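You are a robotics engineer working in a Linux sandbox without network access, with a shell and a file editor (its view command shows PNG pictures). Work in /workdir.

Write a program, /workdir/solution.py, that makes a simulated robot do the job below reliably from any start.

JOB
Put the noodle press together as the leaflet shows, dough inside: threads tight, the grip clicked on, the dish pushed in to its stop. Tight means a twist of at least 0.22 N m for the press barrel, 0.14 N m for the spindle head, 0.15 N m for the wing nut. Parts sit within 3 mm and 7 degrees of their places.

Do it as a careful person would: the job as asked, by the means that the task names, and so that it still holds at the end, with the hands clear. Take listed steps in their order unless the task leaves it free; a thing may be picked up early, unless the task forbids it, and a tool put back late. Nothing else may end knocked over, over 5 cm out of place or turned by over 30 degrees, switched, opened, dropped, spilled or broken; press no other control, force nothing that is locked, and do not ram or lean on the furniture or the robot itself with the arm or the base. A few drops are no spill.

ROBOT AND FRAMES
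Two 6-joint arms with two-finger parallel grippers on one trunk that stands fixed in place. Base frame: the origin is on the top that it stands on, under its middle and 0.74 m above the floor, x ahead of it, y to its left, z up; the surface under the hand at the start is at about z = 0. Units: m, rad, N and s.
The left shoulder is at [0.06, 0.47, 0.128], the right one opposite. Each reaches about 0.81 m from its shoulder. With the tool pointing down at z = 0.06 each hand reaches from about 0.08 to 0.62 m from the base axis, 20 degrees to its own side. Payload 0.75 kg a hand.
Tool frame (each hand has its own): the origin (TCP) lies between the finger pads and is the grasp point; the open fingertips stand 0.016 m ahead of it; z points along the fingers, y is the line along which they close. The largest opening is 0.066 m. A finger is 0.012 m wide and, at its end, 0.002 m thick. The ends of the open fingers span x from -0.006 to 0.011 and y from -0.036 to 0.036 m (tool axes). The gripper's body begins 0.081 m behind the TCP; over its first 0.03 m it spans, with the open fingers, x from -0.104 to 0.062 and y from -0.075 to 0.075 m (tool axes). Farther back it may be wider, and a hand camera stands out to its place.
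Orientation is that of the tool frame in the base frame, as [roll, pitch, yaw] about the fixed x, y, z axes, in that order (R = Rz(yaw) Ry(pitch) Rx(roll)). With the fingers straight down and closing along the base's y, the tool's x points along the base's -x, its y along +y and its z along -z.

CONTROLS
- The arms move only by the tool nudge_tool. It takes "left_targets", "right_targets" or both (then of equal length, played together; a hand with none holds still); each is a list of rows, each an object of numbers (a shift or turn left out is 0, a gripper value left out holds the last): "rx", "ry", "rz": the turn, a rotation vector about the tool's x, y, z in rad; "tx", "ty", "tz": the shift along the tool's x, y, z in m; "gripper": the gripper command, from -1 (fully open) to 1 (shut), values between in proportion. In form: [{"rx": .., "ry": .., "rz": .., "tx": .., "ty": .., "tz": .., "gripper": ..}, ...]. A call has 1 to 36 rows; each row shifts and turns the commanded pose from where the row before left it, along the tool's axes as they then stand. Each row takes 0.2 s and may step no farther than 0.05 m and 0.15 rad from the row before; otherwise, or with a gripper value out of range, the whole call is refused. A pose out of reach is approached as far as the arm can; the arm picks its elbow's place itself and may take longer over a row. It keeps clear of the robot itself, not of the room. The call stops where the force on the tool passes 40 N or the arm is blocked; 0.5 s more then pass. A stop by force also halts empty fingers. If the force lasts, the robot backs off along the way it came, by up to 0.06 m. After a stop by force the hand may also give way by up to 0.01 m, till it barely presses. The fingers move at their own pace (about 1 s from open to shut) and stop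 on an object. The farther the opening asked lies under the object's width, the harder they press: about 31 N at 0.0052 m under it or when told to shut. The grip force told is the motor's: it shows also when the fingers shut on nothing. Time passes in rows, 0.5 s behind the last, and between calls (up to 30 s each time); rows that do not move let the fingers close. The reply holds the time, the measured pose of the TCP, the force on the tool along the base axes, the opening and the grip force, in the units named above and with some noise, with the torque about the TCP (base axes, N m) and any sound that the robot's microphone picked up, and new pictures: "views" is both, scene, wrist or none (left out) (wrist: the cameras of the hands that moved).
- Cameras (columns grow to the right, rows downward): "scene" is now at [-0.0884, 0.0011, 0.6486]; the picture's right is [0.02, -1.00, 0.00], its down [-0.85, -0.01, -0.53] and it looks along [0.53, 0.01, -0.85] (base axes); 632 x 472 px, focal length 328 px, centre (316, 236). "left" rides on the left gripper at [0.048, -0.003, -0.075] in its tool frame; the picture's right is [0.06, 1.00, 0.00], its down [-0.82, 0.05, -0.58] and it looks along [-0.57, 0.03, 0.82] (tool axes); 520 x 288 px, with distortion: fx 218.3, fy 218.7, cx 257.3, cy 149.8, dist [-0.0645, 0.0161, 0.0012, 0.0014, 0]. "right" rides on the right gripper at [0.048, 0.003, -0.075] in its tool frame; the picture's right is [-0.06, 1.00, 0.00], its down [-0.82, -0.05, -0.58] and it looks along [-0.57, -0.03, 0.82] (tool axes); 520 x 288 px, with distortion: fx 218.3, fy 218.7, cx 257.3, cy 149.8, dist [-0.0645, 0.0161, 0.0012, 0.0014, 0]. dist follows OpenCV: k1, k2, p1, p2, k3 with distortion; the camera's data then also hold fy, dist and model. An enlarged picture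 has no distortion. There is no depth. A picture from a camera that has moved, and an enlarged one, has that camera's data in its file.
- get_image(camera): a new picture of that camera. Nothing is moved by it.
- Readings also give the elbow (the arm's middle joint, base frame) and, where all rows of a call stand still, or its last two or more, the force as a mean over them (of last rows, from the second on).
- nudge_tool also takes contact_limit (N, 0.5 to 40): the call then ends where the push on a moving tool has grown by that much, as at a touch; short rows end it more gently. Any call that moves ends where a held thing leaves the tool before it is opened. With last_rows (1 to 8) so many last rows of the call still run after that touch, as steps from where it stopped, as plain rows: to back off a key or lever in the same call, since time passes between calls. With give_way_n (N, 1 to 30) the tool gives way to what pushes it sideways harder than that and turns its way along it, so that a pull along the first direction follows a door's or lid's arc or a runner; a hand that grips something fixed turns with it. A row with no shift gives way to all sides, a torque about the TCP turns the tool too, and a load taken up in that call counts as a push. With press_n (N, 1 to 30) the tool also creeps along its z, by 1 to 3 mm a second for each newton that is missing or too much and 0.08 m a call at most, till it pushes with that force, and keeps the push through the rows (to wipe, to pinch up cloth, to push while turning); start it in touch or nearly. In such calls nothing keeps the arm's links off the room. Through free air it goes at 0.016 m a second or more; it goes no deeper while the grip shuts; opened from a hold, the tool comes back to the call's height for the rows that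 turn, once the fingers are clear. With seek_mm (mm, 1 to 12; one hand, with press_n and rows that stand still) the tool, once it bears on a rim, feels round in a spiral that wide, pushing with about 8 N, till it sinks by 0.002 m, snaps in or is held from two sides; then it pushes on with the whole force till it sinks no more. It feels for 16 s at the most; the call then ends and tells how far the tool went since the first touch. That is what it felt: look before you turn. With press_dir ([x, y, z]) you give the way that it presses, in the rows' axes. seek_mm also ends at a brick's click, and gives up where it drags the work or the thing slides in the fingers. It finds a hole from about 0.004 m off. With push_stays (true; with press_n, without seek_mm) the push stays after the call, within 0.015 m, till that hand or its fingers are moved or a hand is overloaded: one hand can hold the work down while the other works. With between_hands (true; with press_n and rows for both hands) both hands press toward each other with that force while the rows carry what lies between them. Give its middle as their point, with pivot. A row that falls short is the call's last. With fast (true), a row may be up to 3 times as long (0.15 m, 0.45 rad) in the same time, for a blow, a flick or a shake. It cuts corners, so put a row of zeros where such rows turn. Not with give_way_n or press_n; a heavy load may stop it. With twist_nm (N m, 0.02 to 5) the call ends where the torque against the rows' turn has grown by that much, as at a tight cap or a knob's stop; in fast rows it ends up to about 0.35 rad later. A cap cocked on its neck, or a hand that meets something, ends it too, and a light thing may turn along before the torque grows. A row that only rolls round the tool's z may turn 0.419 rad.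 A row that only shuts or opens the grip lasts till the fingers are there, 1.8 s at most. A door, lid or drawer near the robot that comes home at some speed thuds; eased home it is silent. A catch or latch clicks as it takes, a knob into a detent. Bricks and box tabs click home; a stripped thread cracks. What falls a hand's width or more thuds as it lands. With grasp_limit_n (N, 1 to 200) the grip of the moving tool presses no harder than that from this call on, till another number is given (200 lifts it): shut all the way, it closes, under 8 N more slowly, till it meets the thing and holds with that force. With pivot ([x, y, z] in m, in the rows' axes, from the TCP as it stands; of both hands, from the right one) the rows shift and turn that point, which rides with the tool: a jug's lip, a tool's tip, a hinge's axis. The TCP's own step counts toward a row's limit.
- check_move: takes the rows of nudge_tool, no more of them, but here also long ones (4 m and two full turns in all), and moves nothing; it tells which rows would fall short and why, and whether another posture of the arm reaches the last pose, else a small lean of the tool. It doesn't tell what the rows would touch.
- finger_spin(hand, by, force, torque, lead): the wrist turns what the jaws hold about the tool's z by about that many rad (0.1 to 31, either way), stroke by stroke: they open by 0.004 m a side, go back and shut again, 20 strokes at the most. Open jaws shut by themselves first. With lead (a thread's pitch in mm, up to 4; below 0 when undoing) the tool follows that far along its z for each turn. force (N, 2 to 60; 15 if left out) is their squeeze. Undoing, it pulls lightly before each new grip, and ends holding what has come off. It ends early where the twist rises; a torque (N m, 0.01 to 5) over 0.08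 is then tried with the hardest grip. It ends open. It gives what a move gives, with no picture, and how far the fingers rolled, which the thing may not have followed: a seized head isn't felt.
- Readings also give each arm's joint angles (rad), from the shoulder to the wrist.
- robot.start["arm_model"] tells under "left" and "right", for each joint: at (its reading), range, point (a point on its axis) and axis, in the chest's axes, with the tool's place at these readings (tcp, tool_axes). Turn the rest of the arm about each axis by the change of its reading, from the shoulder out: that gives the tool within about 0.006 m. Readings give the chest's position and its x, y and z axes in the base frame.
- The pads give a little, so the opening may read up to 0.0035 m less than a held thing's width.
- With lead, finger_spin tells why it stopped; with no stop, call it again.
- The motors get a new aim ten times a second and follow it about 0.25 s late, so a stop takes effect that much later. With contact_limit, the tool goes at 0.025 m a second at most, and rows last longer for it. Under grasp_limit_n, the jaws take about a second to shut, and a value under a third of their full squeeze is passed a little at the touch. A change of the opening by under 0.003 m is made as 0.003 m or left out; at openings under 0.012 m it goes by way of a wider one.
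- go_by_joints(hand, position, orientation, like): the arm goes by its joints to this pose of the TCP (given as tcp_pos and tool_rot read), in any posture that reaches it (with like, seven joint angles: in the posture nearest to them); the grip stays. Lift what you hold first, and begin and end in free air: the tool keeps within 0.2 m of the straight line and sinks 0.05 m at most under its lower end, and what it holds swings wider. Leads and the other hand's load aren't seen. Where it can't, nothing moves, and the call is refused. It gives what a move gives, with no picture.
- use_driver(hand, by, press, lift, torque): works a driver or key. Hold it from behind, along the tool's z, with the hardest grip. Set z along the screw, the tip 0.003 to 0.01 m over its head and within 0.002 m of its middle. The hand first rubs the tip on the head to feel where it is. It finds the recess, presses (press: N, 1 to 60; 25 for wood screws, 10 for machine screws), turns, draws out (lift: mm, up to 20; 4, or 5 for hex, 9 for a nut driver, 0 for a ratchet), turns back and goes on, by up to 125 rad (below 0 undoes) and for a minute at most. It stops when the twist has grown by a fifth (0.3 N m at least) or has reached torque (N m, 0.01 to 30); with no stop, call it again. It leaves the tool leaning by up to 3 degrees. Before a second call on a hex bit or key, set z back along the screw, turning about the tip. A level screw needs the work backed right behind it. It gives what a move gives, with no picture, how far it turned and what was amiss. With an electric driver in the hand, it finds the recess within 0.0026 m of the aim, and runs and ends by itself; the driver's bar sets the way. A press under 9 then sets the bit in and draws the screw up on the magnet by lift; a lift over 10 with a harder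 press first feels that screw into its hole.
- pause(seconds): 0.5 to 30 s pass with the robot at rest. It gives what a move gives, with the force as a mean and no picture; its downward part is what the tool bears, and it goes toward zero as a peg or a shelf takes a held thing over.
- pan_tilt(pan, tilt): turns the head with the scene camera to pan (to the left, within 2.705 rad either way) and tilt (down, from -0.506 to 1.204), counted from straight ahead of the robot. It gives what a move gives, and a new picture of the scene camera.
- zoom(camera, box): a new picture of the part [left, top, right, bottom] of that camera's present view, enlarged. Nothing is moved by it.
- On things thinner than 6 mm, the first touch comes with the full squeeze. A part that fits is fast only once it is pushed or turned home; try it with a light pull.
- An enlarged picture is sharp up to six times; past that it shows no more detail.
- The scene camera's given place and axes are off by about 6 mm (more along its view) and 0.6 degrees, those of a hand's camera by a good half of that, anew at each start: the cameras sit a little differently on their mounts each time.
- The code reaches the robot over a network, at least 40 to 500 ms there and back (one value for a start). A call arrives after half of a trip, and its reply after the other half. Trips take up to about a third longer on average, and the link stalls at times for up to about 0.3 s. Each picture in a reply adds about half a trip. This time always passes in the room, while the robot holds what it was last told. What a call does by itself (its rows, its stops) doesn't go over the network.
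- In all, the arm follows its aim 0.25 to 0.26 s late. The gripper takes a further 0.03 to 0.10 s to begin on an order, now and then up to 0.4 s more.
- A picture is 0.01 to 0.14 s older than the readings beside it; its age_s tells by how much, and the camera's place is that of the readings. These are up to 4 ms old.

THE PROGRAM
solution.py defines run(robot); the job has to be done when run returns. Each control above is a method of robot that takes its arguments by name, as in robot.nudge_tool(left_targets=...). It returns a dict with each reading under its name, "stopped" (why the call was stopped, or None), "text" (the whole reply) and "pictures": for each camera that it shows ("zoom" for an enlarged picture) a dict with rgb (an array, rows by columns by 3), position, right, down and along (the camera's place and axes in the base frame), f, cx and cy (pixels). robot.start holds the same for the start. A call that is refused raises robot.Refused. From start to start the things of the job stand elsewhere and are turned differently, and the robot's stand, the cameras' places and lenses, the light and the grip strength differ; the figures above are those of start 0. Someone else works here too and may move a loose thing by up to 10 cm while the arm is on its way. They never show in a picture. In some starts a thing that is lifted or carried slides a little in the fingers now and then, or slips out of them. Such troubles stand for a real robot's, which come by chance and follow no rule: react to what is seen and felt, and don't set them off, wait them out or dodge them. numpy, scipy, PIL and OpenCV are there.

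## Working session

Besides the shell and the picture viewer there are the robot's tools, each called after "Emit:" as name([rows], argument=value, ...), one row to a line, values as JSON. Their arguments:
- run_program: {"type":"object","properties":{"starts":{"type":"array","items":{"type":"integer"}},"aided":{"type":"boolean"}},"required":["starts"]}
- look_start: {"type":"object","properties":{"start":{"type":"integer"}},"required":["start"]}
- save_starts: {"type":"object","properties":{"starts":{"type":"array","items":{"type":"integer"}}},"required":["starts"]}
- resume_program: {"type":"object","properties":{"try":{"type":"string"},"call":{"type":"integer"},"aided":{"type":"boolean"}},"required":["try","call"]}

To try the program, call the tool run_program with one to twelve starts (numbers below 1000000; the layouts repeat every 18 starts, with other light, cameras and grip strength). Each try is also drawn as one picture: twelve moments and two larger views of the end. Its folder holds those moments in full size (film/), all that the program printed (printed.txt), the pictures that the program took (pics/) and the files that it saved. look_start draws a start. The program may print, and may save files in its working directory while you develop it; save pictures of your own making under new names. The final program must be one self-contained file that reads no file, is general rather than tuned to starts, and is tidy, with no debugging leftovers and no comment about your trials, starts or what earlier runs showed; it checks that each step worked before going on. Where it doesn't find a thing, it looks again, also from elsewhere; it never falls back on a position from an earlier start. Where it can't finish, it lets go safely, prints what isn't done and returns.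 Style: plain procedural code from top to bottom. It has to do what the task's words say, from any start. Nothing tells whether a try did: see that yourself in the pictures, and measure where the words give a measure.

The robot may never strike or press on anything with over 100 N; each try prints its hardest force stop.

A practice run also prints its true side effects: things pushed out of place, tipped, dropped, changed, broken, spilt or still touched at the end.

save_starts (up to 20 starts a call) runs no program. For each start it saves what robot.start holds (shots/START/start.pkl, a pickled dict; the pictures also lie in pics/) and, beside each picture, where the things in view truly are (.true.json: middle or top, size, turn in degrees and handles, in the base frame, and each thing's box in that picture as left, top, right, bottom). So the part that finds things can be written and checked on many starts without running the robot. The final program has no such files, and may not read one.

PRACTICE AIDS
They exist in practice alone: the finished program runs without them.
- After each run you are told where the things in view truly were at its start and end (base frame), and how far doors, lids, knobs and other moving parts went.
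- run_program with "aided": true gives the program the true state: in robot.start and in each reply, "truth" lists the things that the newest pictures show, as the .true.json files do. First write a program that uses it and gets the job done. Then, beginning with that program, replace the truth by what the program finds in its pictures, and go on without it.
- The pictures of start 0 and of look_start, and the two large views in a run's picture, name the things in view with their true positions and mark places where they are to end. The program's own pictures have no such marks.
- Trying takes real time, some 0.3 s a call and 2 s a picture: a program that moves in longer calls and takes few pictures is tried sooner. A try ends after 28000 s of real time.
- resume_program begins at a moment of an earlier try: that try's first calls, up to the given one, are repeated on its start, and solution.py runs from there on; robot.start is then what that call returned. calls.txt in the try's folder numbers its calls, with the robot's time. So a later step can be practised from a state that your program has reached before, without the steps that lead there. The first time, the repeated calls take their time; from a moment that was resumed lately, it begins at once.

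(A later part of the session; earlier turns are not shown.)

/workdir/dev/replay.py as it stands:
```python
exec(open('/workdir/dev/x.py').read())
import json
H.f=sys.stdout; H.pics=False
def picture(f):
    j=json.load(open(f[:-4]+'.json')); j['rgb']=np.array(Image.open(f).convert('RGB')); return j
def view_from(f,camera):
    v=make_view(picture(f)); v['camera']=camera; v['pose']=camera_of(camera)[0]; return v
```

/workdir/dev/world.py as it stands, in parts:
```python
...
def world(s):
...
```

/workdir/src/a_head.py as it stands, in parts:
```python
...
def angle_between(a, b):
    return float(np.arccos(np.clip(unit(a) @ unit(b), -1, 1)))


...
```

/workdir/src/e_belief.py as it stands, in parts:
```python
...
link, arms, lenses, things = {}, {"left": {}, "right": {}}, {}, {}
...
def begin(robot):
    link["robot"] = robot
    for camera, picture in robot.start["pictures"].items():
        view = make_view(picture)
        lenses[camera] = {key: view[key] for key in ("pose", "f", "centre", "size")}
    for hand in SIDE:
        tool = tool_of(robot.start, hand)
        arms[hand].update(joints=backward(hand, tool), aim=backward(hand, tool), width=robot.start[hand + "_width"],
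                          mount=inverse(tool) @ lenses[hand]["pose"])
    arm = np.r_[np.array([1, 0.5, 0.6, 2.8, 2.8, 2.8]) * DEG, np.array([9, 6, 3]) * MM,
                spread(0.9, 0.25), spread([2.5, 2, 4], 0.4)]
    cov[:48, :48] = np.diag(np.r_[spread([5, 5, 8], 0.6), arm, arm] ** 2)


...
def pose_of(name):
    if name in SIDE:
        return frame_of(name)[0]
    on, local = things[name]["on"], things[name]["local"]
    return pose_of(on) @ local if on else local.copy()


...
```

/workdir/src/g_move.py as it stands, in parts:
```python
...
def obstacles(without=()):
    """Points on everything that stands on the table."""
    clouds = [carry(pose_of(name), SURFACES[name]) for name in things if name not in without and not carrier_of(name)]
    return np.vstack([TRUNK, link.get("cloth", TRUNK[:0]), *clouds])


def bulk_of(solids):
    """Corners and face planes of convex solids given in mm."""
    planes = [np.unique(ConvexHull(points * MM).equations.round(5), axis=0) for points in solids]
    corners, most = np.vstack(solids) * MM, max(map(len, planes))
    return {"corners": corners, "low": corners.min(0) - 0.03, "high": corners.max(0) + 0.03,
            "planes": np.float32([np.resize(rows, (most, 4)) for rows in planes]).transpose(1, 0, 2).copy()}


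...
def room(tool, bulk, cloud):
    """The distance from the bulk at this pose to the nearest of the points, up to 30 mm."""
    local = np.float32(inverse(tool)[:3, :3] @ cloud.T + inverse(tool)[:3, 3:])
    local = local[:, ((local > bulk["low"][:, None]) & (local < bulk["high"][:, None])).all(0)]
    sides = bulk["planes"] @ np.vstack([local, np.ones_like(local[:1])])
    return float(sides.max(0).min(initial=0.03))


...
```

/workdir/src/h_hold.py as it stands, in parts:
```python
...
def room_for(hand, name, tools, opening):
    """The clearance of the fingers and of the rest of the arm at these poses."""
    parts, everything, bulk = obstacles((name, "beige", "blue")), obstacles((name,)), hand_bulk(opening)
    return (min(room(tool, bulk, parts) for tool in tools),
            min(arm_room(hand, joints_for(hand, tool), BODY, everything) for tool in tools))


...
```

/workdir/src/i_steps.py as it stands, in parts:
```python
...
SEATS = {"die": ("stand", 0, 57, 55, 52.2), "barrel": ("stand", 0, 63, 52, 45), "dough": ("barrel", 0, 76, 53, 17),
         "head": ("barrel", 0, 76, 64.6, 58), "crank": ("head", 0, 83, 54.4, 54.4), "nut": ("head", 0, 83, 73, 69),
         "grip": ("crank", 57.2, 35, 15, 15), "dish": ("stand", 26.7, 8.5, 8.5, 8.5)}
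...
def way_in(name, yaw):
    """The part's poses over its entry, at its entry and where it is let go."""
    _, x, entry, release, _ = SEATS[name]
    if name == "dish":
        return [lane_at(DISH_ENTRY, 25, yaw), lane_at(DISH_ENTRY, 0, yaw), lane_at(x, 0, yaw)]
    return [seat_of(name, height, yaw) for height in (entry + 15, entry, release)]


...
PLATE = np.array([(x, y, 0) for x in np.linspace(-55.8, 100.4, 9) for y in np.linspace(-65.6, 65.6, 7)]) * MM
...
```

```bash
cd /workdir; cat src/i_steps.py
```

```text
# ---------------------------------------------------------------- planning the way onto the press

# What each part goes on; then, in mm in that thing's frame, the x of its axis
# and the heights at which it enters, is let go, and sits in the end.
SEATS = {"die": ("stand", 0, 57, 55, 52.2), "barrel": ("stand", 0, 63, 52, 45), "dough": ("barrel", 0, 76, 53, 17),
         "head": ("barrel", 0, 76, 64.6, 58), "crank": ("head", 0, 83, 54.4, 54.4), "nut": ("head", 0, 83, 73, 69),
         "grip": ("crank", 57.2, 35, 15, 15), "dish": ("stand", 26.7, 8.5, 8.5, 8.5)}
# The threads' pitch (mm) and the twist that makes them tight (N m).
THREADS = {"barrel": (4, 0.22), "head": (3, 0.14), "nut": (2, 0.15)}
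DISH_ENTRY = 106
ALL_ROUND = np.arange(0, 360, 20) * DEG


def seat_of(name, height, yaw=0.0):
    """The part's pose upright on its axis at this height (mm), turned against what it goes on."""
    base, x, entry = SEATS[name][:3]
    place = carry(pose_of(base), [x * MM, 0, entry * MM]) + (height - entry) * MM * UP
    return shift(*place) @ about_z(yaw_of(pose_of(base)) + yaw)


def lane_at(x, height, yaw):
    """The dish's pose on its way under the bridge, in mm along the stand and over its plate."""
    return pose_of("stand") @ shift(x * MM, 0, (SEATS["dish"][2] + height) * MM) @ about_z(yaw)


def way_in(name, yaw):
    """The part's poses over its entry, at its entry and where it is let go."""
    _, x, entry, release, _ = SEATS[name]
    if name == "dish":
        return [lane_at(DISH_ENTRY, 25, yaw), lane_at(DISH_ENTRY, 0, yaw), lane_at(x, 0, yaw)]
    return [seat_of(name, height, yaw) for height in (entry + 15, entry, release)]


def misfit_of(name):
    """How far a part is from its place: in mm to the side and upward, and in degrees of tilt."""
    base, x, _, _, height = SEATS[name]
    local = inverse(pose_of(base)) @ pose_of(name)
    side = np.hypot(local[0, 3] / MM - x, local[1, 3] / MM)
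    return side, local[2, 3] / MM - height, angle_between(local[:3, 2], UP) / DEG


def best_yaw(name, hand, hold, yaws):
    """The cheapest of these turns of a part, held with the tool at this pose in its frame: (cost, yaw)."""
    ways = [(yaw, [frame @ hold for frame in way_in(name, yaw)]) for yaw in yaws]
    eases = [min(slack_of(joints_for(hand, tool)) for tool in tools) for _, tools in ways]
    best = (np.inf, None)
    for index in np.argsort(eases)[::-1]:
        yaw, tools = ways[index]
        cost = 3 * max(0, 0.4 - eases[index])
        if eases[index] < 0.02 or cost >= best[0] - 0.05:
            break
        fingers, body = room_for(hand, name, tools, min(OPEN, (HOLDS[name][1] + 18) * MM))
        cost += max(0, 1 - fingers / (6 * MM)) + max(0, 1 - body / (25 * MM))
        if fingers > 0 and body > 6 * MM and cost < best[0]:
            best = (cost, yaw)
    return best


def readiness(name, yaws):
    """The hands that can put the part on, and a function that lists their grasps for it at a given pose."""
    costs = {}
    tilts = np.array([0] if name in (*THREADS, "grip") else [0, 15, -15, 30, -30]) * DEG

    def grasps_for(hand, frame):
        grasps = []
        for grasp in grasps_of(name, frame, tilts):
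            key = (hand, grasp["tilt"] if name in ROUND else grasp["pose"].tobytes())
            if key not in costs:
                costs[key] = best_yaw(name, hand, grasp["pose"], yaws)[0] + abs(grasp["tilt"])
            grasps.append({**grasp, "cost": costs[key]})
        return [grasp for grasp in grasps if np.isfinite(grasp["cost"])]

    def ready(frame):
        if frame[2, 2] < 0.8:
            return []
        options = [option for hand in hands for option in picks(name, frame, grasps_for(hand, frame), [hand], 8)]
        return sorted(options, key=lambda option: option["cost"])

    hands = [hand for hand in SIDE if grasps_for(hand, np.eye(4))]
    if not hands:
        raise Setback(f"no arm can put the {name} on")
    return hands, ready


def dish_cost(hand):
    grasps = grasps_of("dish", np.eye(4), np.array([0, 15, -15, 30, -30]) * DEG)
    return min(best_yaw("dish", hand, grasp["pose"], [0])[0] + abs(grasp["tilt"])
               for grasp in grasps if grasp["pose"][0, 3] > 0)


def crank_yaws():
    """The crank's ways onto its square that leave the most room for the grip and the dish."""
    def later_cost():
        hold = grasp_at(HOLDS["grip"][0], 0)
        return (min(best_yaw("grip", hand, hold, ALL_ROUND)[0] + (hand != nearest_hand("grip")) for hand in SIDE)
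                + supposing({"grip": seat_of("grip", SEATS["grip"][4])}, lambda: min(
                    dish_cost(hand) + (hand != dish_hand) for hand in SIDE)))

    yaws, dish_hand = np.arange(4) * np.pi / 2, nearest_hand("dish")
    costs = np.array([supposing({"crank": seat_of("crank", SEATS["crank"][4], yaw)}, later_cost) for yaw in yaws])
    return yaws[costs <= costs.min() + 0.3]


def nearest_hand(name):
    return "left" if pose_of(name)[1, 3] > 0 else "right"


# ---------------------------------------------------------------- bringing the stand within reach

PLATE = np.array([(x, y, 0) for x in np.linspace(-55.8, 100.4, 9) for y in np.linspace(-65.6, 65.6, 7)]) * MM
# The highest that the tool comes over the ring with each part (m).
TOOL_HEIGHTS = {"die": 0.09, "barrel": 0.135, "dough": 0.177, "head": 0.16, "crank": 0.205, "nut": 0.225, "grip": 0.21}


def swept(goal):
    """Points on the table that the stand passes over on its way to the goal."""
    frames = [pose_of("stand"), *line_between(pose_of("stand"), goal)[::-3]]
    return np.vstack([carry(frame, PLATE) for frame in frames])


def board_gap(points):
    """The distance from the points to the nearest board; below zero where they overlap."""
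    return min([(np.abs(carry(inverse(pose_of(name)), points)[:, :2]) - SHAPES[name]["points"][:, :2].max(0))
                .max(1).min() for name in ("beige", "blue") if name in things], default=1.0)


def in_the_way(goal):
    """The parts on the stand's way, or too near the goal to be taken once the press stands there."""
    lane, names = swept(goal)[:, None, :2], []
    for name in SEATS:
        points = points_of(name)[::7, :2]
        awkward = pose_of(name)[2, 2] < 0.8 or name in ("crank", "dish")
        if (np.linalg.norm(points - goal[:2, 3], axis=1).min() < (0.115 if awkward else 0.07)
                or gap(goal, pose_of("stand"))[0] > MM and np.linalg.norm(lane - points, axis=2).min() < 0.025):
            names.append(name)
    return names


def reach_costs(name, goal):
    """For each hand, how hard the part is to put on with the stand at the goal, passing it over included."""
    costs = {}
    for hand in SIDE:
        ease = slack_of(joints_for(hand, pose(DOWN, goal[:3, 3] + TOOL_HEIGHTS[name] * UP)))
        passing = np.linalg.norm((pose_of(name)[:3, 3] - shoulder(hand))[:2]) > 0.55 and hand != nearest_hand(name)
        costs[hand] = 2.5 * max(0, 0.35 - ease) + passing * (0.9 if pose_of(name)[2, 2] > 0.8 else 0.6)
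        if ease < 0.08:
            costs[hand] = np.inf
    return costs


def pull_for(goal):
    """A grasp on the stand's ring that reaches to the goal, with the fingers closing along the way; or None."""
    frame = pose_of("stand")
    way, grasps = unit((goal - frame)[:3, 3]), grasps_of("stand", frame, np.array([0, 15, -15, 22, -22]) * DEG)
    grasps = [{**grasp, "cost": 1 - abs((frame @ grasp["pose"])[:3, 1] @ way) + abs(grasp["tilt"])} for grasp in grasps
              if abs((frame @ grasp["pose"])[:3, 1] @ way) > 0.6]
    for grasp in picks("stand", frame, grasps, SIDE):
        hand, tools = grasp["hand"], [step @ grasp["pose"] for step in line_between(frame, goal)[::-4]]
        if min(ease_of(hand, way_to(tool)) for tool in tools) > 0 and room_for(hand, "stand", tools, OPEN)[1] > 0.01:
            return grasp
    return None


def best_stand_pose():
    """Where the stand serves best, counting the arms' reach and the parts that have to be moved or passed over."""
    frame, options = pose_of("stand"), []
    goals = [shift(x, y, frame[2, 3]) @ about_z(yaw_of(frame) + turned * DEG) for x in np.arange(0.2, 0.41, 0.015)
             for y in np.arange(-0.17, 0.17, 0.0125) for turned in (0, 20, -20)]
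    least_gap = min(board_gap(carry(frame, PLATE)), 15 * MM)
    for goal in [frame] + [goal for goal in goals if gap(frame, goal)[0] > 0.02 + 0.2 * gap(frame, goal)[1]]:
        cost = sum(min(reach_costs(name, goal).values()) for name in TOOL_HEIGHTS)
        if np.isfinite(cost):
            squeeze = least_gap - board_gap(swept(goal))
            if squeeze < 25 * MM:
                far, angle = gap(frame, goal)
                options.append((cost + 70 * max(0, squeeze) + 0.7 * (far > MM) + 2 * far + angle, goal))
    best = (np.inf, None)
    for cost, goal in sorted(options, key=lambda option: option[0]):
        if cost >= best[0] - 0.1:
            break
        cost += sum(0.6 if pose_of(name)[2, 2] > 0.8 else 0.2 for name in in_the_way(goal))
        if cost < best[0]:
            built = {**dict.fromkeys(SEATS), "stand": goal, "barrel": goal @ shift(z=0.045), "head": goal @ shift(z=0.103)}
            cost += min(supposing(built, dish_cost, hand) + 1.5 * (hand != nearest_hand("dish")) for hand in SIDE)
        if cost < best[0] and (goal is frame or pull_for(goal)):
            best = (cost, goal)
    if best[1] is None:
        raise Setback("there is no good place for the stand")
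    return best[1]


def clear_away(name, goal):
    costs = reach_costs(name, goal) if name in TOOL_HEIGHTS else {nearest_hand(name): 0}
    hands = [min(costs, key=costs.get)]
    move_on(name, hands, lambda frame: picks(name, frame, grasps_of(name, frame, [0]), hands, 1))


def drag_stand(goal):
    grasp = pull_for(goal)
    if grasp is None:
        raise Setback("no arm can pull the stand")
    take("stand", grasp)
    settle(grasp["hand"], tool_for("stand", shift(z=3 * MM) @ goal), 6 * MM, 3)
    let_go("stand", None, 1, 1)
    believe("stand", resting("stand", pose_of("stand")), None, [3, 3, 0.3], [0.1, 0.1, 3])
    if not spot("stand", grasp["hand"], [3, 3, 0], [0, 0, 2]):
        link["missed"] = "stand"
        raise Setback("the stand did not follow the hand")


def place_stand():
    for _ in range(4):
        goal = best_stand_pose()
        zone = np.vstack([circle(radius, 0) for radius in (50, 90)]) * MM + goal[:3, 3]
        link["reserved"] = np.vstack([zone, swept(goal)])[:, :2]
        for _ in range(10):
            for name in in_the_way(goal)[:1]:
                clear_away(name, goal)
        if gap(goal, pose_of("stand"))[0] < 0.01:
            return
        drag_stand(goal)
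        review()
    raise Setback("the stand does not get to its place")


# ---------------------------------------------------------------- putting parts on

def bring(name, yaws):
    """Fetches the part and holds it over its entry; returns its turn."""
    fetch(name, *readiness(name, yaws))
    hand = carrier_of(name)
    yaw = best_yaw(name, hand, inverse(things[name]["local"]), yaws)[1]
    if yaw is None:
        raise Setback(f"the {name} cannot be put on as it is held")
    travel(hand, tool_for(name, way_in(name, yaw)[0]))
    check_hold(name)
    return yaw


def line_up(name, place):
    """Holds the part at the pose that the function gives, correcting by what the hand's camera shows."""
    hand = carrier_of(name)
    settle(hand, tool_for(name, place()))
    look(hand, np.vstack([points_of(name, 0.015), place()[:3, 3] - 0.02 * UP]))
    if not holds(hand):
        raise Setback(f"the {name} has left the fingers")


def lower(name, yaws):
    """Brings the part and lowers it along its axis till it bears on the press."""
    yaw, (_, _, entry, release, _) = bring(name, yaws), SEATS[name]
    hand = carrier_of(name)
    for over in (8, 4):
        line_up(name, lambda: seat_of(name, entry + over, yaw))
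    settle(hand, tool_for(name, seat_of(name, entry + 3, yaw)))
    lowest = release - (0 if name in ("die", "dough") else 4)
    for height in np.linspace(entry + 3, lowest, int((entry + 3 - lowest) / 6) + 2)[1:]:
        glide(hand, tool_for(name, seat_of(name, height, yaw)), touching=True)
    return hand


def release_on(name, drop=0.0):
    """Lets the part go on the press and looks how it sits."""
    hand, base = carrier_of(name), SEATS[name][0]
    let_go(name, base, [0.7, 0.7, 1], 1.5, 0.03)
    things[name]["local"] = shift(z=-drop * MM) @ things[name]["local"]
    return spot(name, hand, [0.7, 0.7, 1], [1, 1, 1])


def require(name, good):
    """Gives the part up as loose unless it sits well."""
    if not good:
        side, up, tilt = misfit_of(name)
        reattach(name, None, 1, 1)
        raise Setback(f"the {name} does not sit in its place: {side:.1f} mm aside, {up:.1f} mm up, {tilt:.1f} degrees")


def seated(name, highest=1.8):
    side, up, tilt = misfit_of(name)
    return side < 2.2 and -2.5 < up < highest and tilt < 5


def put_die():
    lower("die", ALL_ROUND)
    require("die", release_on("die", 2.5) and seated("die"))


def put_dough():
    hand = lower("dough", ALL_ROUND)
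    held = holds(hand)
    let_go("dough", "barrel", 1, 1, 0.03)
    believe("dough", seat_of("dough", SEATS["dough"][4]), "barrel", [0.7, 0.7, 1], 1)
    seen = spot("dough", hand, 0.5, 1)
    log("dough", held, seen, misfit_of("dough"))


def find_square(hand):
    """Turns the head's frame to the square on its spindle, as the hand's camera shows it from two sides."""
    scores, angles = 0, np.arange(90) * DEG
    for side in (0, -0.4 * np.sign(roll_of(hand))):
        glide(hand, pose_of(hand) @ about_z(side))
        look(hand, points_of("head", 0.02))
        view = snapshot(hand, carry(pose_of("head"), [[0, 0, 0.045], [0, 0, 0.08]]))
        stud = {"model": {**SHAPES["head"], "hulls": SHAPES["head"]["hulls"][-1:]}, "pose": pose_of("head")}
        outlines = [outline(view, {"model": SQUARE, "pose": stud["pose"] @ about_z(angle)}, [stud], 3.0)[1:]
                    for angle in angles]
        edges = [edges_across(view, pixels, normals, 4) for pixels, normals in outlines]
        scores += np.array([(np.sqrt(strengths) * np.exp(-0.5 * (offsets / 1.8) ** 2)).max(1).mean()
                            for offsets, strengths in edges])
    log("square", np.argmax(scores), scores.max(), np.median(scores))
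    believe("head", pose_of("head") @ about_z(angles[np.argmax(scores)]), "barrel", 0.3, 0.3)


def put_crank():
    grasp = turning_grasp("head", SIDE, 0.0)
    set_jaws(grasp["hand"], OPEN)
    travel(grasp["hand"], way_to(grasp["tool"])[0])
    find_square(grasp["hand"])
    lower("crank", crank_yaws())
    require("crank", release_on("crank") and seated("crank"))


def put_grip():
    hand = lower("grip", ALL_ROUND)
    down = pose_of(hand)[:3, :3].T @ -UP
    for force in (12, 20, 28):
        reply = call("nudge_tool", **{hand + "_targets": [{}] * 12}, press_n=force, press_dir=list(map(float, down)))
        arms[hand]["aim"] = arms[hand]["joints"]
        if "click" in reply["text"]:
            break
    require("grip", release_on("grip") and seated("grip"))


def put_dish():
    side, up, _ = misfit_of("dish")
    if side < DISH_ENTRY - SEATS["dish"][1] and abs(up) < 3:
        options = picks("dish", pose_of("dish"), grasps_of("dish", pose_of("dish"), TILTS[np.abs(TILTS) < 0.6]), SIDE)
        if not options:
            raise Setback("no arm can get at the dish")
        take("dish", options[0])
        yaw = np.pi * (pose_of("dish")[:3, 0] @ pose_of("stand")[:3, 0] < 0)
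    else:
        yaw = bring("dish", [0, np.pi])
        for height in (10, 2):
            line_up("dish", lambda: lane_at(DISH_ENTRY, height, yaw))
    hand, start = carrier_of("dish"), (inverse(pose_of("stand")) @ pose_of("dish"))[0, 3] / MM
    for x in np.linspace(start, SEATS["dish"][1] - 6, int(start / 20) + 2)[1:]:
        glide(hand, tool_for("dish", lane_at(x, 0.5, yaw)), touching=True)
    require("dish", release_on("dish") and seated("dish"))


# ---------------------------------------------------------------- screwing

def roll_of(hand, joints=None):
    """The wrist's roll; it grows as the tool turns a thread tight."""
    return -SIDE[hand] * (arms[hand]["joints"] if joints is None else joints)[5]


def roll(hand, angle, step, sink=0.0, **options):
    """Turns the tool about its axis while it sinks along it; returns the reply and the angle that it turned."""
    arm, count, before = arms[hand], int(abs(angle) / step - 0.01) + 1, roll_of(hand)
    reply = call("nudge_tool", **{hand + "_targets": [{"rz": angle / count, "tz": sink / count}] * count}, **options)
    aim = backward(hand, forward(hand, arm["aim"]) @ about_z(angle) @ shift(z=sink))
    arm["aim"] = arm["joints"] if reply["stopped"] or aim is None else aim
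    return reply, roll_of(hand) - before


def turning_grasp(name, hands, wanted=-2.7):
    """A grasp straight along the part's axis, with the wrist's roll as near the wanted one as can be."""
    point, width, force = HOLDS[name]
    frame, options = seat_of(name, SEATS[name][4] + misfit_of(name)[1]), []
    azimuths = yaw_of(pose_of(name)) - yaw_of(frame) + np.pi / 2 + np.arange(0, 6.28, np.pi if name == "nut" else 0.1)
    for hand in hands:
        for azimuth in azimuths:
            tool = frame @ grasp_at(point, azimuth) @ shift(x=PINCH[0])
            ease = ease_of(hand, way_to(tool))
            if ease > -0.05:
                options.append({"hand": hand, "tool": tool, "pose": inverse(pose_of(name)) @ tool, "force": force,
                                "cost": abs(roll_of(hand, joints_for(hand, tool)) - wanted) - 3 * min(ease, 0.25),
                                "width": width * MM, "open": min(OPEN, (width + 16) * MM)})
    if not options:
        raise Setback(f"no arm can turn the {name}")
    return min(options, key=lambda option: option["cost"])


def tighten(hand, twist):
    """Turns on in small steps till the wrist bears this twist; tells whether it came to that."""
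    return any(roll(hand, 0.008, 1)[0][hand + "_wrist_torque"][2] > twist for _ in range(20))


def screw(name):
    """Turns the part down its thread stroke by stroke, and tightens it."""
    pitch, tight = THREADS[name]
    grasp, turned, friction, margin = turning_grasp(name, SIDE), 0.0, 0.15, 2.0
    hand, base = grasp["hand"], SEATS[name][0]
    approach(name, grasp)
    for stroke in range(14):
        grasp = turning_grasp(name, [hand])
        drive(hand, [joints_for(hand, grasp["tool"])], 2.5 if stroke else 1)
        settle(hand, grasp["tool"], MM, 3)
        pinch(name, grasp, 0, grasp["force"])
        if turned < 3:
            glide(hand, shift(z=-3 * MM) @ pose_of(hand), touching=True)
        reply = {"stopped": None}
        while not reply["stopped"] and roll_of(hand) < 2.6:
            step = 0.15 if turned < 11.5 else 0.03
            angle = min(2.75 - roll_of(hand), 35 * step, 11.7 - turned if turned < 11.5 else 1)
            reply, done = roll(hand, angle, step, angle * pitch * MM / (2 * np.pi), twist_nm=0.15)
            turned += done
        firm = reply["stopped"] and tighten(hand, friction + margin * tight)
        reattach(name, base, [0.3, 0.3, 1], [0.5, 0.5, 3])
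        set_jaws(hand, grasp["open"])
        require(name, spot(name, hand, [0.3, 0.3, 1], [0.5, 0.5, 2]) and seated(name, 12))
        log("screw", name, turned, firm, misfit_of(name))
        if firm and seated(name):
            withdraw(hand, 0.03 * UP)
            return
        if reply["stopped"]:
            margin = max(margin - 0.3, 1.3)
    raise Setback(f"the {name} does not get tight")


def screw_on(name):
    if not seated(name, 12):
        lower(name, ALL_ROUND)
        require(name, release_on(name) and seated(name, 12))
    reattach(name, SEATS[name][0], 0.7, 1)
    screw(name)
```

```bash
cd /workdir; cat src/j_run.py; cat dev/h.py dev/dry.py dev/world.py dev/lib.py dev/s.sh dev/l.sh dev/m.py
```

```text
# ---------------------------------------------------------------- looking round and recovering

def locate(views, name):
    """Searches the views for a thing; if it is not found, what was believed of it stands."""
    riders = {other: things.pop(other) for other in SEATS if name == "stand" and things.get(other, {}).get("on")}
    before = pose_of(name) if name in things else None
    found = find(views, name)
    if not found and before is not None:
        believe(name, before, None, [2, 2, 0.5], 2)
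    things.update(riders)
    return found


def search(name):
    """Looks for a thing with the hands' cameras, from several places."""
    for x, y, heading in ((0.2, 0.12, -10), (0.3, 0.3, -60), (0.3, 0.3, 40), (0.28, 0.2, -140), (0.3, 0.4, 150)):
        for hand, side in SIDE.items():
            travel(hand, shift(x, side * y, 0.23) @ about_z(side * heading * DEG) @ DOWN)
            look(hand)
            views = [snapshot(hand)]
            if "palette" not in lenses[hand]:
                lenses[hand]["palette"] = palette_of(views)
            if locate(views, name):
                return True
    return False


def review():
    """Takes the arms out of the way and makes sure where all loose things are."""
    for hand in SIDE:
        park(hand)
    views, seen, missed = survey(), {}, link.pop("missed", None)
    for view in views:
        seen |= observe(view, [body_of(name) for name in things if name != "leaflet"])
    for name in SHAPES:
        loose = name in things and name != "leaflet" and things[name]["on"] is None
        if name not in things or loose and (name == missed or not (name in seen or spot(name, "scene", 1.5, 2))):
            if not locate(views, name) and name == missed and name != "stand":
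                del things[name]
    for name in ("stand", *SEATS):
        if name not in things and not locate(views, name) and not search(name):
            raise Setback(f"the {name} is not to be seen")


def calibrate():
    """Looks at the table from several postures, which tells the filter each arm's errors."""
    for hand, side in SIDE.items():
        for x, y, z, heading, tilt in ((0.22, 0.2, 0.2, -20, 0), (0.25, 0.3, 0.2, -70, 15), (0.3, 0.15, 0.18, 30, -15),
                                       (0.22, 0.1, 0.16, 0, 0)):
            travel(hand, shift(x, side * y, z) @ about_z(side * heading * DEG) @ about_y(tilt * DEG) @ DOWN)
            look(hand)


def put_away(name):
    """Lowers a held part onto a free place till it touches, however it sits in the fingers."""
    hand = carrier_of(name)
    withdraw(hand, 0.04 * UP, 0.6)
    spots, frame = free_spots(name), pose_of(name)
    frame = shift(*-points_of(name).mean(0) * [1, 1, 0]) @ shift(z=-points_of(name)[:, 2].min()) @ frame
    costs = np.linalg.norm(spots[:, :2] - [0.27, 0.25 * SIDE[hand]], axis=1) - 5 * np.minimum(spots[:, 3], 0.07)
    for x, y, z, _ in spots[np.argsort(costs)][:40]:
        for heading in np.array([0, 60, -60, 120, -120, 180]) * DEG:
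            tool = tool_for(name, shift(x, y, z) @ about_z(heading) @ frame)
            tools = [shift(z=0.04) @ tool, tool]
            if ease_of(hand, tools) > 0.1 and min(room_for(hand, name, tools, OPEN)) > 7 * MM:
                travel(hand, tools[0])
                glide(hand, shift(z=-4 * MM) @ tool, 0.3, touching=True)
                let_go(name, None, 3, 5)
                link["missed"] = name
                return
    raise Setback(f"there is no free place for the {name}")


def free_hands():
    """Lets go of whatever is held and draws the hands back."""
    for hand in SIDE:
        for name in [name for name in things if things[name]["on"] == hand]:
            if name == "stand" or name == "dish" and abs(misfit_of(name)[1]) < 4 and misfit_of(name)[0] < 80:
                let_go(name, None, 3, 3)
                believe(name, resting(name, pose_of(name)), None, [3, 3, 0.3], [0.1, 0.1, 3])
            elif holds(hand):
                put_away(name)
            else:
                del things[name]
        if pose_of(hand)[2, 3] < 0.24:
            set_jaws(hand, min(OPEN, arms[hand]["width"] + 18 * MM))
            withdraw(hand, -0.05 * pose_of(hand)[:3, 2])


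# ---------------------------------------------------------------- the job

STEPS = {"looking round": calibrate, "placing the stand": place_stand, "the die": put_die,
         "the barrel": lambda: screw_on("barrel"), "the dough": put_dough, "the head": lambda: screw_on("head"),
         "the crank": put_crank, "the wing nut": lambda: screw_on("nut"), "the grip": put_grip, "the dish": put_dish}


def carry_out(title, step):
    """Does a step, starting it anew after a setback; tells whether it got done."""
    for attempt in range(8):
        try:
            if attempt:
                free_hands()
            review()
            step()
            return True
        except Setback as reason:
            print(f"{title}: {reason}")
    return False


def run(robot):
    begin(robot)
    call("pan_tilt", pan=0.0, tilt=1.05)
    left = list(STEPS)
    while left and carry_out(left[0], STEPS[left[0]]):
        left.pop(0)
    try:
        free_hands()
        for hand in SIDE:
            park(hand)
    except Setback as reason:
        print(f"clearing the hands: {reason}")
    print("Not done: " + ", ".join(left) if left else "The noodle press is put together.")
# dev harness: logging, overlays, checkpoints
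exec(open('/workdir/dev/lib.py').read())
from PIL import Image
class H: n=0; t=0; f=None; truth={}; r=None; pics=True; auto=False
def log(*a):
    if H.f is None: H.f=open('log.txt','a')
    print('%d t%.0f'%(H.n,H.t),*a,file=H.f,flush=True)
def f1(v,k=1): return '['+' '.join('%.1f'%(x/k) for x in v)+']'
def fp(T): return f1(T[:3,3],MM)+' z'+f1(T[:2,2],DEG)+'%s yaw%.0f'%('v' if T[2,2]<0 else '^',yaw_of(T)/DEG)
_call=call
def call(control,**k):
    if H.auto and H.n: save()
    r=_call(control,**k); H.n+=1; H.t=r.get('t',H.t)
    for t in r.get('truth',[]) or []: H.truth[t['name']]=t
    if 'left_tcp_pos' in r:
        H.r=r; hs=[h for h in SIDE if h+'_targets' in k or k.get('hand')==h]
        o={a:b for a,b in k.items() if 'targets' not in a and a!='hand'}
        for h in hs:
            log(' ',h[0].upper(),control[:5],len(k.get(h+'_targets',[])),o or '',fp(pose_of(h)),'F',f1(r[h+'_ft_force']),'Mz%.2f'%r[h+'_wrist_torque'][2],'w%.1f/%.0f'%(r[h+'_width']/MM,r[h+'_finger_force']),r['stopped'] or '')
        x=[l for l in r['text'].split('\n') if l and not l.startswith(('t:','left_','right_','left joints','right joints','chest','head pan','truth'))]
        if x and control!='pan_tilt': log('    >',' | '.join(x)[:420])
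    return r
_observe=observe
def observe(view,bodies):
    e0=errors.copy(); b0=[middle_of(b) for b in bodies]; c0=camera_of(view['camera'])[0]
    r=_observe(view,bodies); c1=camera_of(view['camera'])[0]
    if bodies:
        mv={b['name']:np.linalg.norm(carry(inverse(c1),middle_of(body_of(b['name'])))-carry(inverse(c0),m))/MM for b,m in zip(bodies,b0) if b['name'] in things}
        log('    see',view['camera'],' '.join('%s %.2f/%.1f'%(n,s,mv.get(n,0)) for n,s in r.items()) or 'NONE','cam %.1f/%.2f'%(gap(c0,c1)[0]/MM,gap(c0,c1)[1]/DEG))
    H.view=view
    return r
def overlay(view,tag=''):
    if H.pics:
        view['pose']=camera_of(view['camera'])[0]
        Image.fromarray(draw(view,occluders(view),k=1.0 if view['camera']=='scene' else 1.25)).save('v%04d%s.jpg'%(H.n,tag),quality=88)
_look=look
def look(*a,**k):
    r=_look(*a,**k); overlay(H.view); return r
def save():
    if 'table' in link and (not os.path.exists('link.pkl') or H.n%25==0): pickle.dump({k:v for k,v in link.items() if k!='robot'},open('link.pkl','wb'))
    os.makedirs('ck',exist_ok=True); pickle.dump((H.n,errors,cov,arms,lenses,things,globals().get('done')),open('ck/%d.pkl'%H.n,'wb'))
def checkpoint(tag=''): log('CHECKPOINT',tag); save()
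def restore(robot,run,n):
    d='/workdir/runs/'+run
    if os.path.exists(d+'/ck%d.pkl'%n): H.n,errors[:],cov[:],l,a,le,th,dn=pickle.load(open(d+'/ck%d.pkl'%n,'rb'))
    else: H.n,errors[:],cov[:],a,le,th,dn=pickle.load(open(d+'/ck/%d.pkl'%n,'rb')); l=pickle.load(open(d+'/link.pkl','rb'))
    link.update(l,robot=robot); arms.update(a); lenses.update(le); things.update(th)
    if dn is not None: done[:]=dn
def azim(name,yaw): return yaw*DEG-yaw_of(pose_of(name))
def rel(a,b): log('rel',a,'in',b,fp(inverse(pose_of(b))@pose_of(a)))
def state():
    for n in things: log('   ',n,things[n]['on'] or '',fp(pose_of(n)))
    for h in SIDE: log('   ',h,f1(errors[SLOTS[h]][:6],DEG),f1(errors[SLOTS[h]][6:9],MM),f1(errors[SLOTS[h]][15:18],MM),f1(errors[SLOTS[h]][18:21],DEG))
# dry run of the planner with perfect execution
exec(open('/workdir/dev/world.py').read())
import traceback
V=len(sys.argv)>2 and sys.argv[2]=='v'
out=[]
def drive(hand,postures,pace=1.0,touching=False,**o):
    arms[hand]['joints']=arms[hand]['aim']=postures[-1]; return {'stopped':None}
def set_jaws(hand,width,force=200): arms[hand]['width']=width
_pinch=pinch
def pinch(name,grasp,width,force):
    arms[grasp['hand']]['width']=arms[grasp['hand']]['held']=grasp['width']; believe(name,pose_of(name),grasp['hand'],1,1)
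def look(*a): return dict.fromkeys(things,1)
def review():
    for h in SIDE: park(h)
def find_square(hand): believe('head',pose_of('head')@about_z(RANDOM.uniform(0,1.57)),'barrel',.3,.3)
def call(c,**k): return {'text':'click','stopped':None}
def screw(name):
    g=turning_grasp(name,SIDE); approach(name,g); believe(name,seat_of(name,SEATS[name][4]),SEATS[name][0],1,1)
def release_on(name,drop=0):
    let_go(name,SEATS[name][0],1,1,0.03); F=pose_of(name); y=yaw_of(F)-yaw_of(pose_of(SEATS[name][0]))
    believe(name,seat_of(name,SEATS[name][4 if name not in THREADS else 3],y),SEATS[name][0],1,1); return True
def log(*a): pass
_take=take
def take(name,g):
    out.append('%s:%s%+.0f(%.1f)'%(name,g['hand'][0].upper(),g['tilt']/DEG,g['cost'])); _take(name,g)
_sd=set_down
def set_down(name,F):
    out.append('>(%.0f,%.0f%s)'%(*F[:2,3]/0.01,'' if F[2,2]>0.9 else ' LYING')); _sd(name,F)
_ds=drag_stand
def drag_stand(goal):
    y=yaw_of(pose_of('stand')); sq=board_gap(swept(goal)); _ds(goal); out.append('>(%.0f,%.0f %+.0f gap%.0f)'%(*goal[:2,3]/MM,wrap(yaw_of(goal)-y)/DEG,sq/MM)); ims.append(topmap(330,link['reserved']))
ims=[]; labels=[]
for s in eval(sys.argv[1]):
    world(s); out.clear(); t=time.process_time(); n0=len(ims); slow=[]
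    for h in SIDE: arms[h]['joints']=joints_for(h,pose(DOWN,[0.25,0.5*SIDE[h],0.28]))
    for title,step in STEPS.items():
        t1=time.process_time()
        try: review(); step()
        except Setback as e: out.append('!!! %s: %s'%(title,e)); break
        if time.process_time()-t1>6: slow.append('%s %.0fs'%(title,time.process_time()-t1))
    if len(ims)==n0: ims.append(topmap(330))
    labels+=[str(s)]*(len(ims)-n0)
    print(s,' '.join(out).replace(' >','>'),'| %.0fs'%(time.process_time()-t),slow,flush=True)
grid(ims,'/tmp/dry%s.png'%eval(sys.argv[1])[0],3,1,labels=labels)
exec(open('/workdir/dev/replay.py').read())
from util import *
poses=pickle.load(open('/workdir/data/poses.pkl','rb')); cams=pickle.load(open('/workdir/data/cams.pkl','rb'))
class Fake:
    def __init__(s,d): s.d=d; s.start={**d['r'],'pictures':{'scene':d['scene'],'left':d['left2'],'right':d['right2']}}; s.n=0
    def zoom(s,camera,box):
        f=s.d['scene']; b=np.array(box,float); s.n+=1
        if b[2]-b[0]>450: return {'pictures':{'zoom':f}}
        c=((b[:2]+b[2:])/2-[f['cx'],f['cy']])/f['f']
        L=list(s.d['zoom'].values()) if b[2]-b[0]<170 else []
        off=lambda p:np.abs(c*p['f']+[p['cx'],p['cy']]-[316,236]).max()
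        L=[p for p in L if off(p)<130] or s.d['over']
        return {'pictures':{'zoom':min(L,key=off)}}
def world(s):
    f=f'/workdir/data/world{s}.pkl'
    things.clear(); link.clear(); errors[:]=0; cov[:]=0
    if not os.path.exists(f):
        H.f=open('/dev/null','w'); begin(Fake(load(s))); V=survey()
        for n in SHAPES:
            ok=find(V,n)
            if not ok: print(s,n,'not found')
        pickle.dump((errors,cov,{k:v for k,v in link.items() if k!='robot'},arms,lenses,things),open(f,'wb')); H.f=sys.stdout
    errors[:],cov[:],l,a,le,th=pickle.load(open(f,'rb')); link.update(l); arms.update(a); lenses.update(le); things.update(th)
COL={'stand':(0,120,130),'beige':(225,200,150),'blue':(150,180,240),'dish':(120,120,120),'head':(200,140,0),'barrel':(60,60,60),'dough':(255,255,255),'die':(240,200,0),'crank':(0,200,160),'grip':(200,80,40),'nut':(255,0,255),'leaflet':(90,90,90)}
def topmap(k=420,extra=None):
    im=np.full((int(0.7*k),int(1.2*k),3),(190,220,190),np.uint8)
    px=lambda p:np.c_[(0.6-np.atleast_2d(p)[:,1])*k,(0.68-np.atleast_2d(p)[:,0])*k].round().astype(np.int32)
    if extra is not None and len(extra):
        for u in px(extra): cv2.circle(im,tuple(map(int,u)),1,(255,150,150),-1)
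    for u in px(link['cloth']): cv2.circle(im,tuple(map(int,u)),2,(220,90,90),-1)
    for n in ['beige','blue']+[n for n in things if n not in('beige','blue')]:
        for i,h in enumerate(SHAPES[n]['hulls']):
            c=cv2.convexHull(px(carry(pose_of(n),h['points']))); cv2.fillConvexPoly(im,c,COL[n]); cv2.polylines(im,[c],True,(0,0,0))
    cv2.circle(im,tuple(map(int,px([0,0])[0])),int(0.048*k),(0,0,0),-1)
    for h in SIDE: cv2.circle(im,tuple(map(int,px(shoulder(h))[0])),int((0.54 if h=='left' else 0.515)*k),(255,0,0),1)
    return im
import sys,os,pickle,time,glob
os.environ['OMP_NUM_THREADS']='1'; os.environ['OPENBLAS_NUM_THREADS']='1'
sys.path.insert(0,'/workdir/dev')
for f in sorted(glob.glob('/workdir/src/?_*.py')): exec(compile(open(f).read(),f,'exec'))
np.set_printoptions(suppress=True,linewidth=200)
FULL={'stand':'noodle press stand','die':'noodle die','dough':'dough roll','crank':'crank','dish':'noodle dish','barrel':'press barrel','head':'spindle head','nut':'wing nut','grip':'crank grip','beige':'beige prep board','blue':'blue prep board'}
def draw(view,bodies,others=(),k=1.0):
    im=view['rgb'].astype(float); im=np.clip(np.sqrt(im/np.percentile(im,85))*190,0,255)
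    if k!=1: im=cv2.warpAffine(im,np.array([[k,0,0],[0,k,0]],float),tuple(int(x) for x in view['size']*k),flags=cv2.INTER_CUBIC)
    im=np.ascontiguousarray(np.clip(im,0,255).astype(np.uint8))
    for b in bodies:
        _,px,_=outline(view,b,[*bodies,*others],5/k)
        for u in px*k: cv2.circle(im,(int(u[0]*16),int(u[1]*16)),12,(255,0,255),-1,cv2.LINE_AA,4)
    return im
#!/bin/bash
# short log: s.sh run from to
W=${W:-160} /workdir/dev/l.sh "$@" | sed -E 's/ F \[[^]]*\]//; s/ Mz[-0-9.]*//; s/ (blue|beige) [0-9./]*//g; s/ cam [0-9./]*$//; s/^([0-9]+) t[0-9]+/\1/' | grep -v -E "see (left|right|scene)$"
#!/bin/bash
# l.sh run [from] [to]
awk -v a=${2:-0} -v b=${3:-99999} '$1>=a && $1<=b' /workdir/runs/$1/log.txt | grep -v "see .* finger" | sed "s/{'grasp_limit_n': 200}//;s/  */ /g;s/ nudge / /;s/; the commanded pose is now the measured one//;s/'//g" | grep -v -E "^[0-9]+ t[0-9]+ > stopped in row[^|]*$" | awk '{ if ($3=="+") {$1="";$2=""; printf "%s", $0} else printf "\n%s", $0 }' | cut -c1-${W:-220}; echo
import sys,glob,re,numpy as np
sys.path.insert(0,'/workdir/dev')
from util import *
# m.py run a b [cols] [scale]: montage of overlays with call numbers in a..b
run,a,b=sys.argv[1],int(sys.argv[2]),int(sys.argv[3]); cols=int(sys.argv[4]) if len(sys.argv)>4 else 2; sc=float(sys.argv[5]) if len(sys.argv)>5 else 1
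fs=[f for f in sorted(glob.glob(f'/workdir/runs/{run}/v*.jpg')) if a<=int(re.search(r'/v(\d+)',f)[1])<=b]
ims=[np.array(Image.open(f)) for f in fs]
grid(ims,'/tmp/a.png',cols,sc,labels=[f.split('/')[-1] for f in fs]); print(len(fs))
```

```bash
cd /workdir; python - <<'E'
import re
p='src/i_steps.py'; s=open(p).read()
s=s.replace('''        fingers, body = room_for(hand, name, tools, min(OPEN, (HOLDS[name][1] + 18) * MM))
        cost +=''','''        fingers, body = room_for(hand, name, tools, min(OPEN, (HOLDS[name][1] + 18) * MM))
        if name == "dish":
            body = min(body, room(way_in(name, yaw)[1], DISH_BULK, obstacles(("stand", "beige", "blue", *SEATS))))
        cost +=''')
s=s.replace('''DISH_ENTRY = 106
''','''DISH_ENTRY = 106
DISH_BULK = bulk_of([SHAPES["dish"]["points"] / MM])
''')
s=s.replace('''        if (np.linalg.norm(points - goal[:2, 3], axis=1).min() < (0.115 if awkward else 0.07)
                or gap(goal, pose_of("stand"))[0] > MM and np.linalg.norm(lane - points, axis=2).min() < 0.025):
            names.append(name)''','''        distances = np.linalg.norm(lane - points, axis=2).min(1)
        if (np.linalg.norm(points - goal[:2, 3], axis=1).min() < (0.115 if awkward else 0.07)
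                or distances.min() < min(0.025, distances[:len(PLATE)].min() - 2 * MM)):
            names.append(name)''')
s=s.replace('''            grasps.append({**grasp, "cost": costs[key]})
        return [grasp for grasp in grasps if np.isfinite(grasp["cost"])]''','''            grasps.append({**grasp, "cost": costs[key]})
        return [grasp for grasp in grasps if np.isfinite(grasp["cost"]) and grasp["hold"] == name]''')
open(p,'w').write(s)
p='src/e_belief.py'; s=open(p).read()
s=s.replace('''    link["robot"] = robot
''','''    link.update(robot=robot, reserved=np.zeros((0, 2)))
''')
open(p,'w').write(s)
E
cat > /tmp/t.py <<'E'
exec(open('/workdir/dev/world.py').read())
for s in range(18):
    world(s)
    print(s,' '.join('%s(%.0f,%.0f,%.0f t%.0f)'%(n[:3],*pose_of(n)[:3,3]/[.01,.01,MM],angle_between(pose_of(n)[:3,2],UP)/DEG) for n in SEATS))
E
python /tmp/t.py
```

```text
0 die(39,18,9 t0) bar(34,29,9 t1) dou(33,42,8 t2) hea(46,31,38 t90) cra(34,-18,9 t0) nut(58,-30,10 t91) gri(22,-20,22 t110) dis(54,-42,1 t0)
1 die(38,35,8 t0) bar(27,38,37 t94) dou(11,25,-0 t0) hea(36,27,9 t0) cra(29,12,2 t6) nut(35,-12,16 t90) gri(21,-13,23 t113) dis(23,-42,6 t5)
2 die(22,29,4 t14) bar(37,45,37 t94) dou(36,18,-1 t0) hea(40,32,9 t1) cra(22,20,-1 t1) nut(38,-15,16 t91) gri(19,-11,8 t85) dis(31,-34,8 t6)
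3 die(16,34,1 t1) bar(30,21,9 t1) dou(29,12,8 t0) hea(42,23,39 t90) cra(28,-29,13 t28) nut(41,-58,10 t90) gri(47,-39,11 t87) dis(27,-36,9 t0)
4 die(9,3,0 t0) bar(30,27,40 t94) dou(11,29,4 t1) hea(32,16,40 t91) cra(17,-39,21 t1) nut(34,-29,17 t93) gri(41,-47,13 t87) dis(25,-52,15 t1)
5 die(61,20,0 t0) bar(35,17,40 t94) dou(28,35,8 t1) hea(33,26,38 t90) cra(50,-25,11 t89) nut(47,-43,18 t91) gri(41,-21,20 t87) dis(28,-37,9 t0)
6 die(25,33,-2 t0) bar(36,36,8 t0) dou(38,23,8 t2) hea(41,35,36 t90) cra(32,-7,14 t90) nut(23,-25,7 t90) gri(52,-8,11 t86) dis(29,-37,9 t8)
7 die(42,17,8 t0) bar(39,36,37 t94) dou(19,18,-1 t0) hea(47,25,9 t0) cra(39,-48,-1 t0) nut(35,-8,9 t90) gri(49,-15,20 t87) dis(48,-37,7 t0)
8 die(34,46,9 t0) bar(27,36,40 t94) dou(36,25,10 t0) hea(33,31,39 t90) cra(12,-29,11 t0) nut(43,-17,10 t90) gri(28,-11,20 t86) dis(26,-34,11 t6)
9 die(32,8,-2 t0) bar(28,26,9 t1) dou(33,36,8 t0) hea(37,20,37 t90) cra(29,-12,1 t0) nut(19,-20,8 t89) gri(35,-10,11 t87) dis(40,-43,8 t0)
10 die(37,19,5 t14) bar(35,35,8 t1) dou(30,46,8 t1) hea(43,38,36 t90) cra(29,-15,-0 t1) nut(26,-4,8 t90) gri(37,-16,19 t86) dis(29,-35,8 t0)
11 die(22,48,-1 t0) bar(30,33,38 t94) dou(22,17,4 t14) hea(37,24,36 t90) cra(42,-21,8 t1) nut(18,-9,7 t90) gri(35,-5,10 t87) dis(26,-33,8 t0)
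12 die(17,34,-2 t1) bar(37,23,37 t94) dou(27,14,8 t1) hea(41,19,8 t1) cra(30,-10,-1 t1) nut(35,-28,16 t89) gri(52,-27,12 t86) dis(42,-49,9 t0)
13 die(24,1,0 t1) bar(29,36,10 t0) dou(37,27,8 t0) hea(40,40,37 t90) cra(33,-9,11 t6) nut(18,-16,9 t90) gri(19,-6,10 t87) dis(42,-28,9 t0)
14 die(17,12,-4 t1) bar(27,18,37 t93) dou(32,34,8 t2) hea(40,25,38 t90) cra(34,-24,10 t7) nut(20,1,9 t90) gri(18,-21,11 t87) dis(42,-43,9 t0)
15 die(27,3,-1 t0) bar(35,32,38 t94) dou(34,19,6 t18) hea(50,34,38 t90) cra(31,-11,13 t90) nut(24,-42,9 t90) gri(25,-24,12 t87) dis(44,-40,10 t0)
16 die(40,43,7 t0) bar(33,30,36 t94) dou(23,41,5 t16) hea(40,31,8 t0) cra(22,-16,11 t9) nut(42,-18,16 t90) gri(24,6,10 t87) dis(37,-38,5 t0)
17 die(30,24,5 t0) bar(37,38,36 t93) dou(12,23,-2 t1) hea(42,32,8 t0) cra(23,-18,8 t2) nut(22,1,8 t89) gri(39,-39,18 t87) dis(24,-36,7 t0)
```

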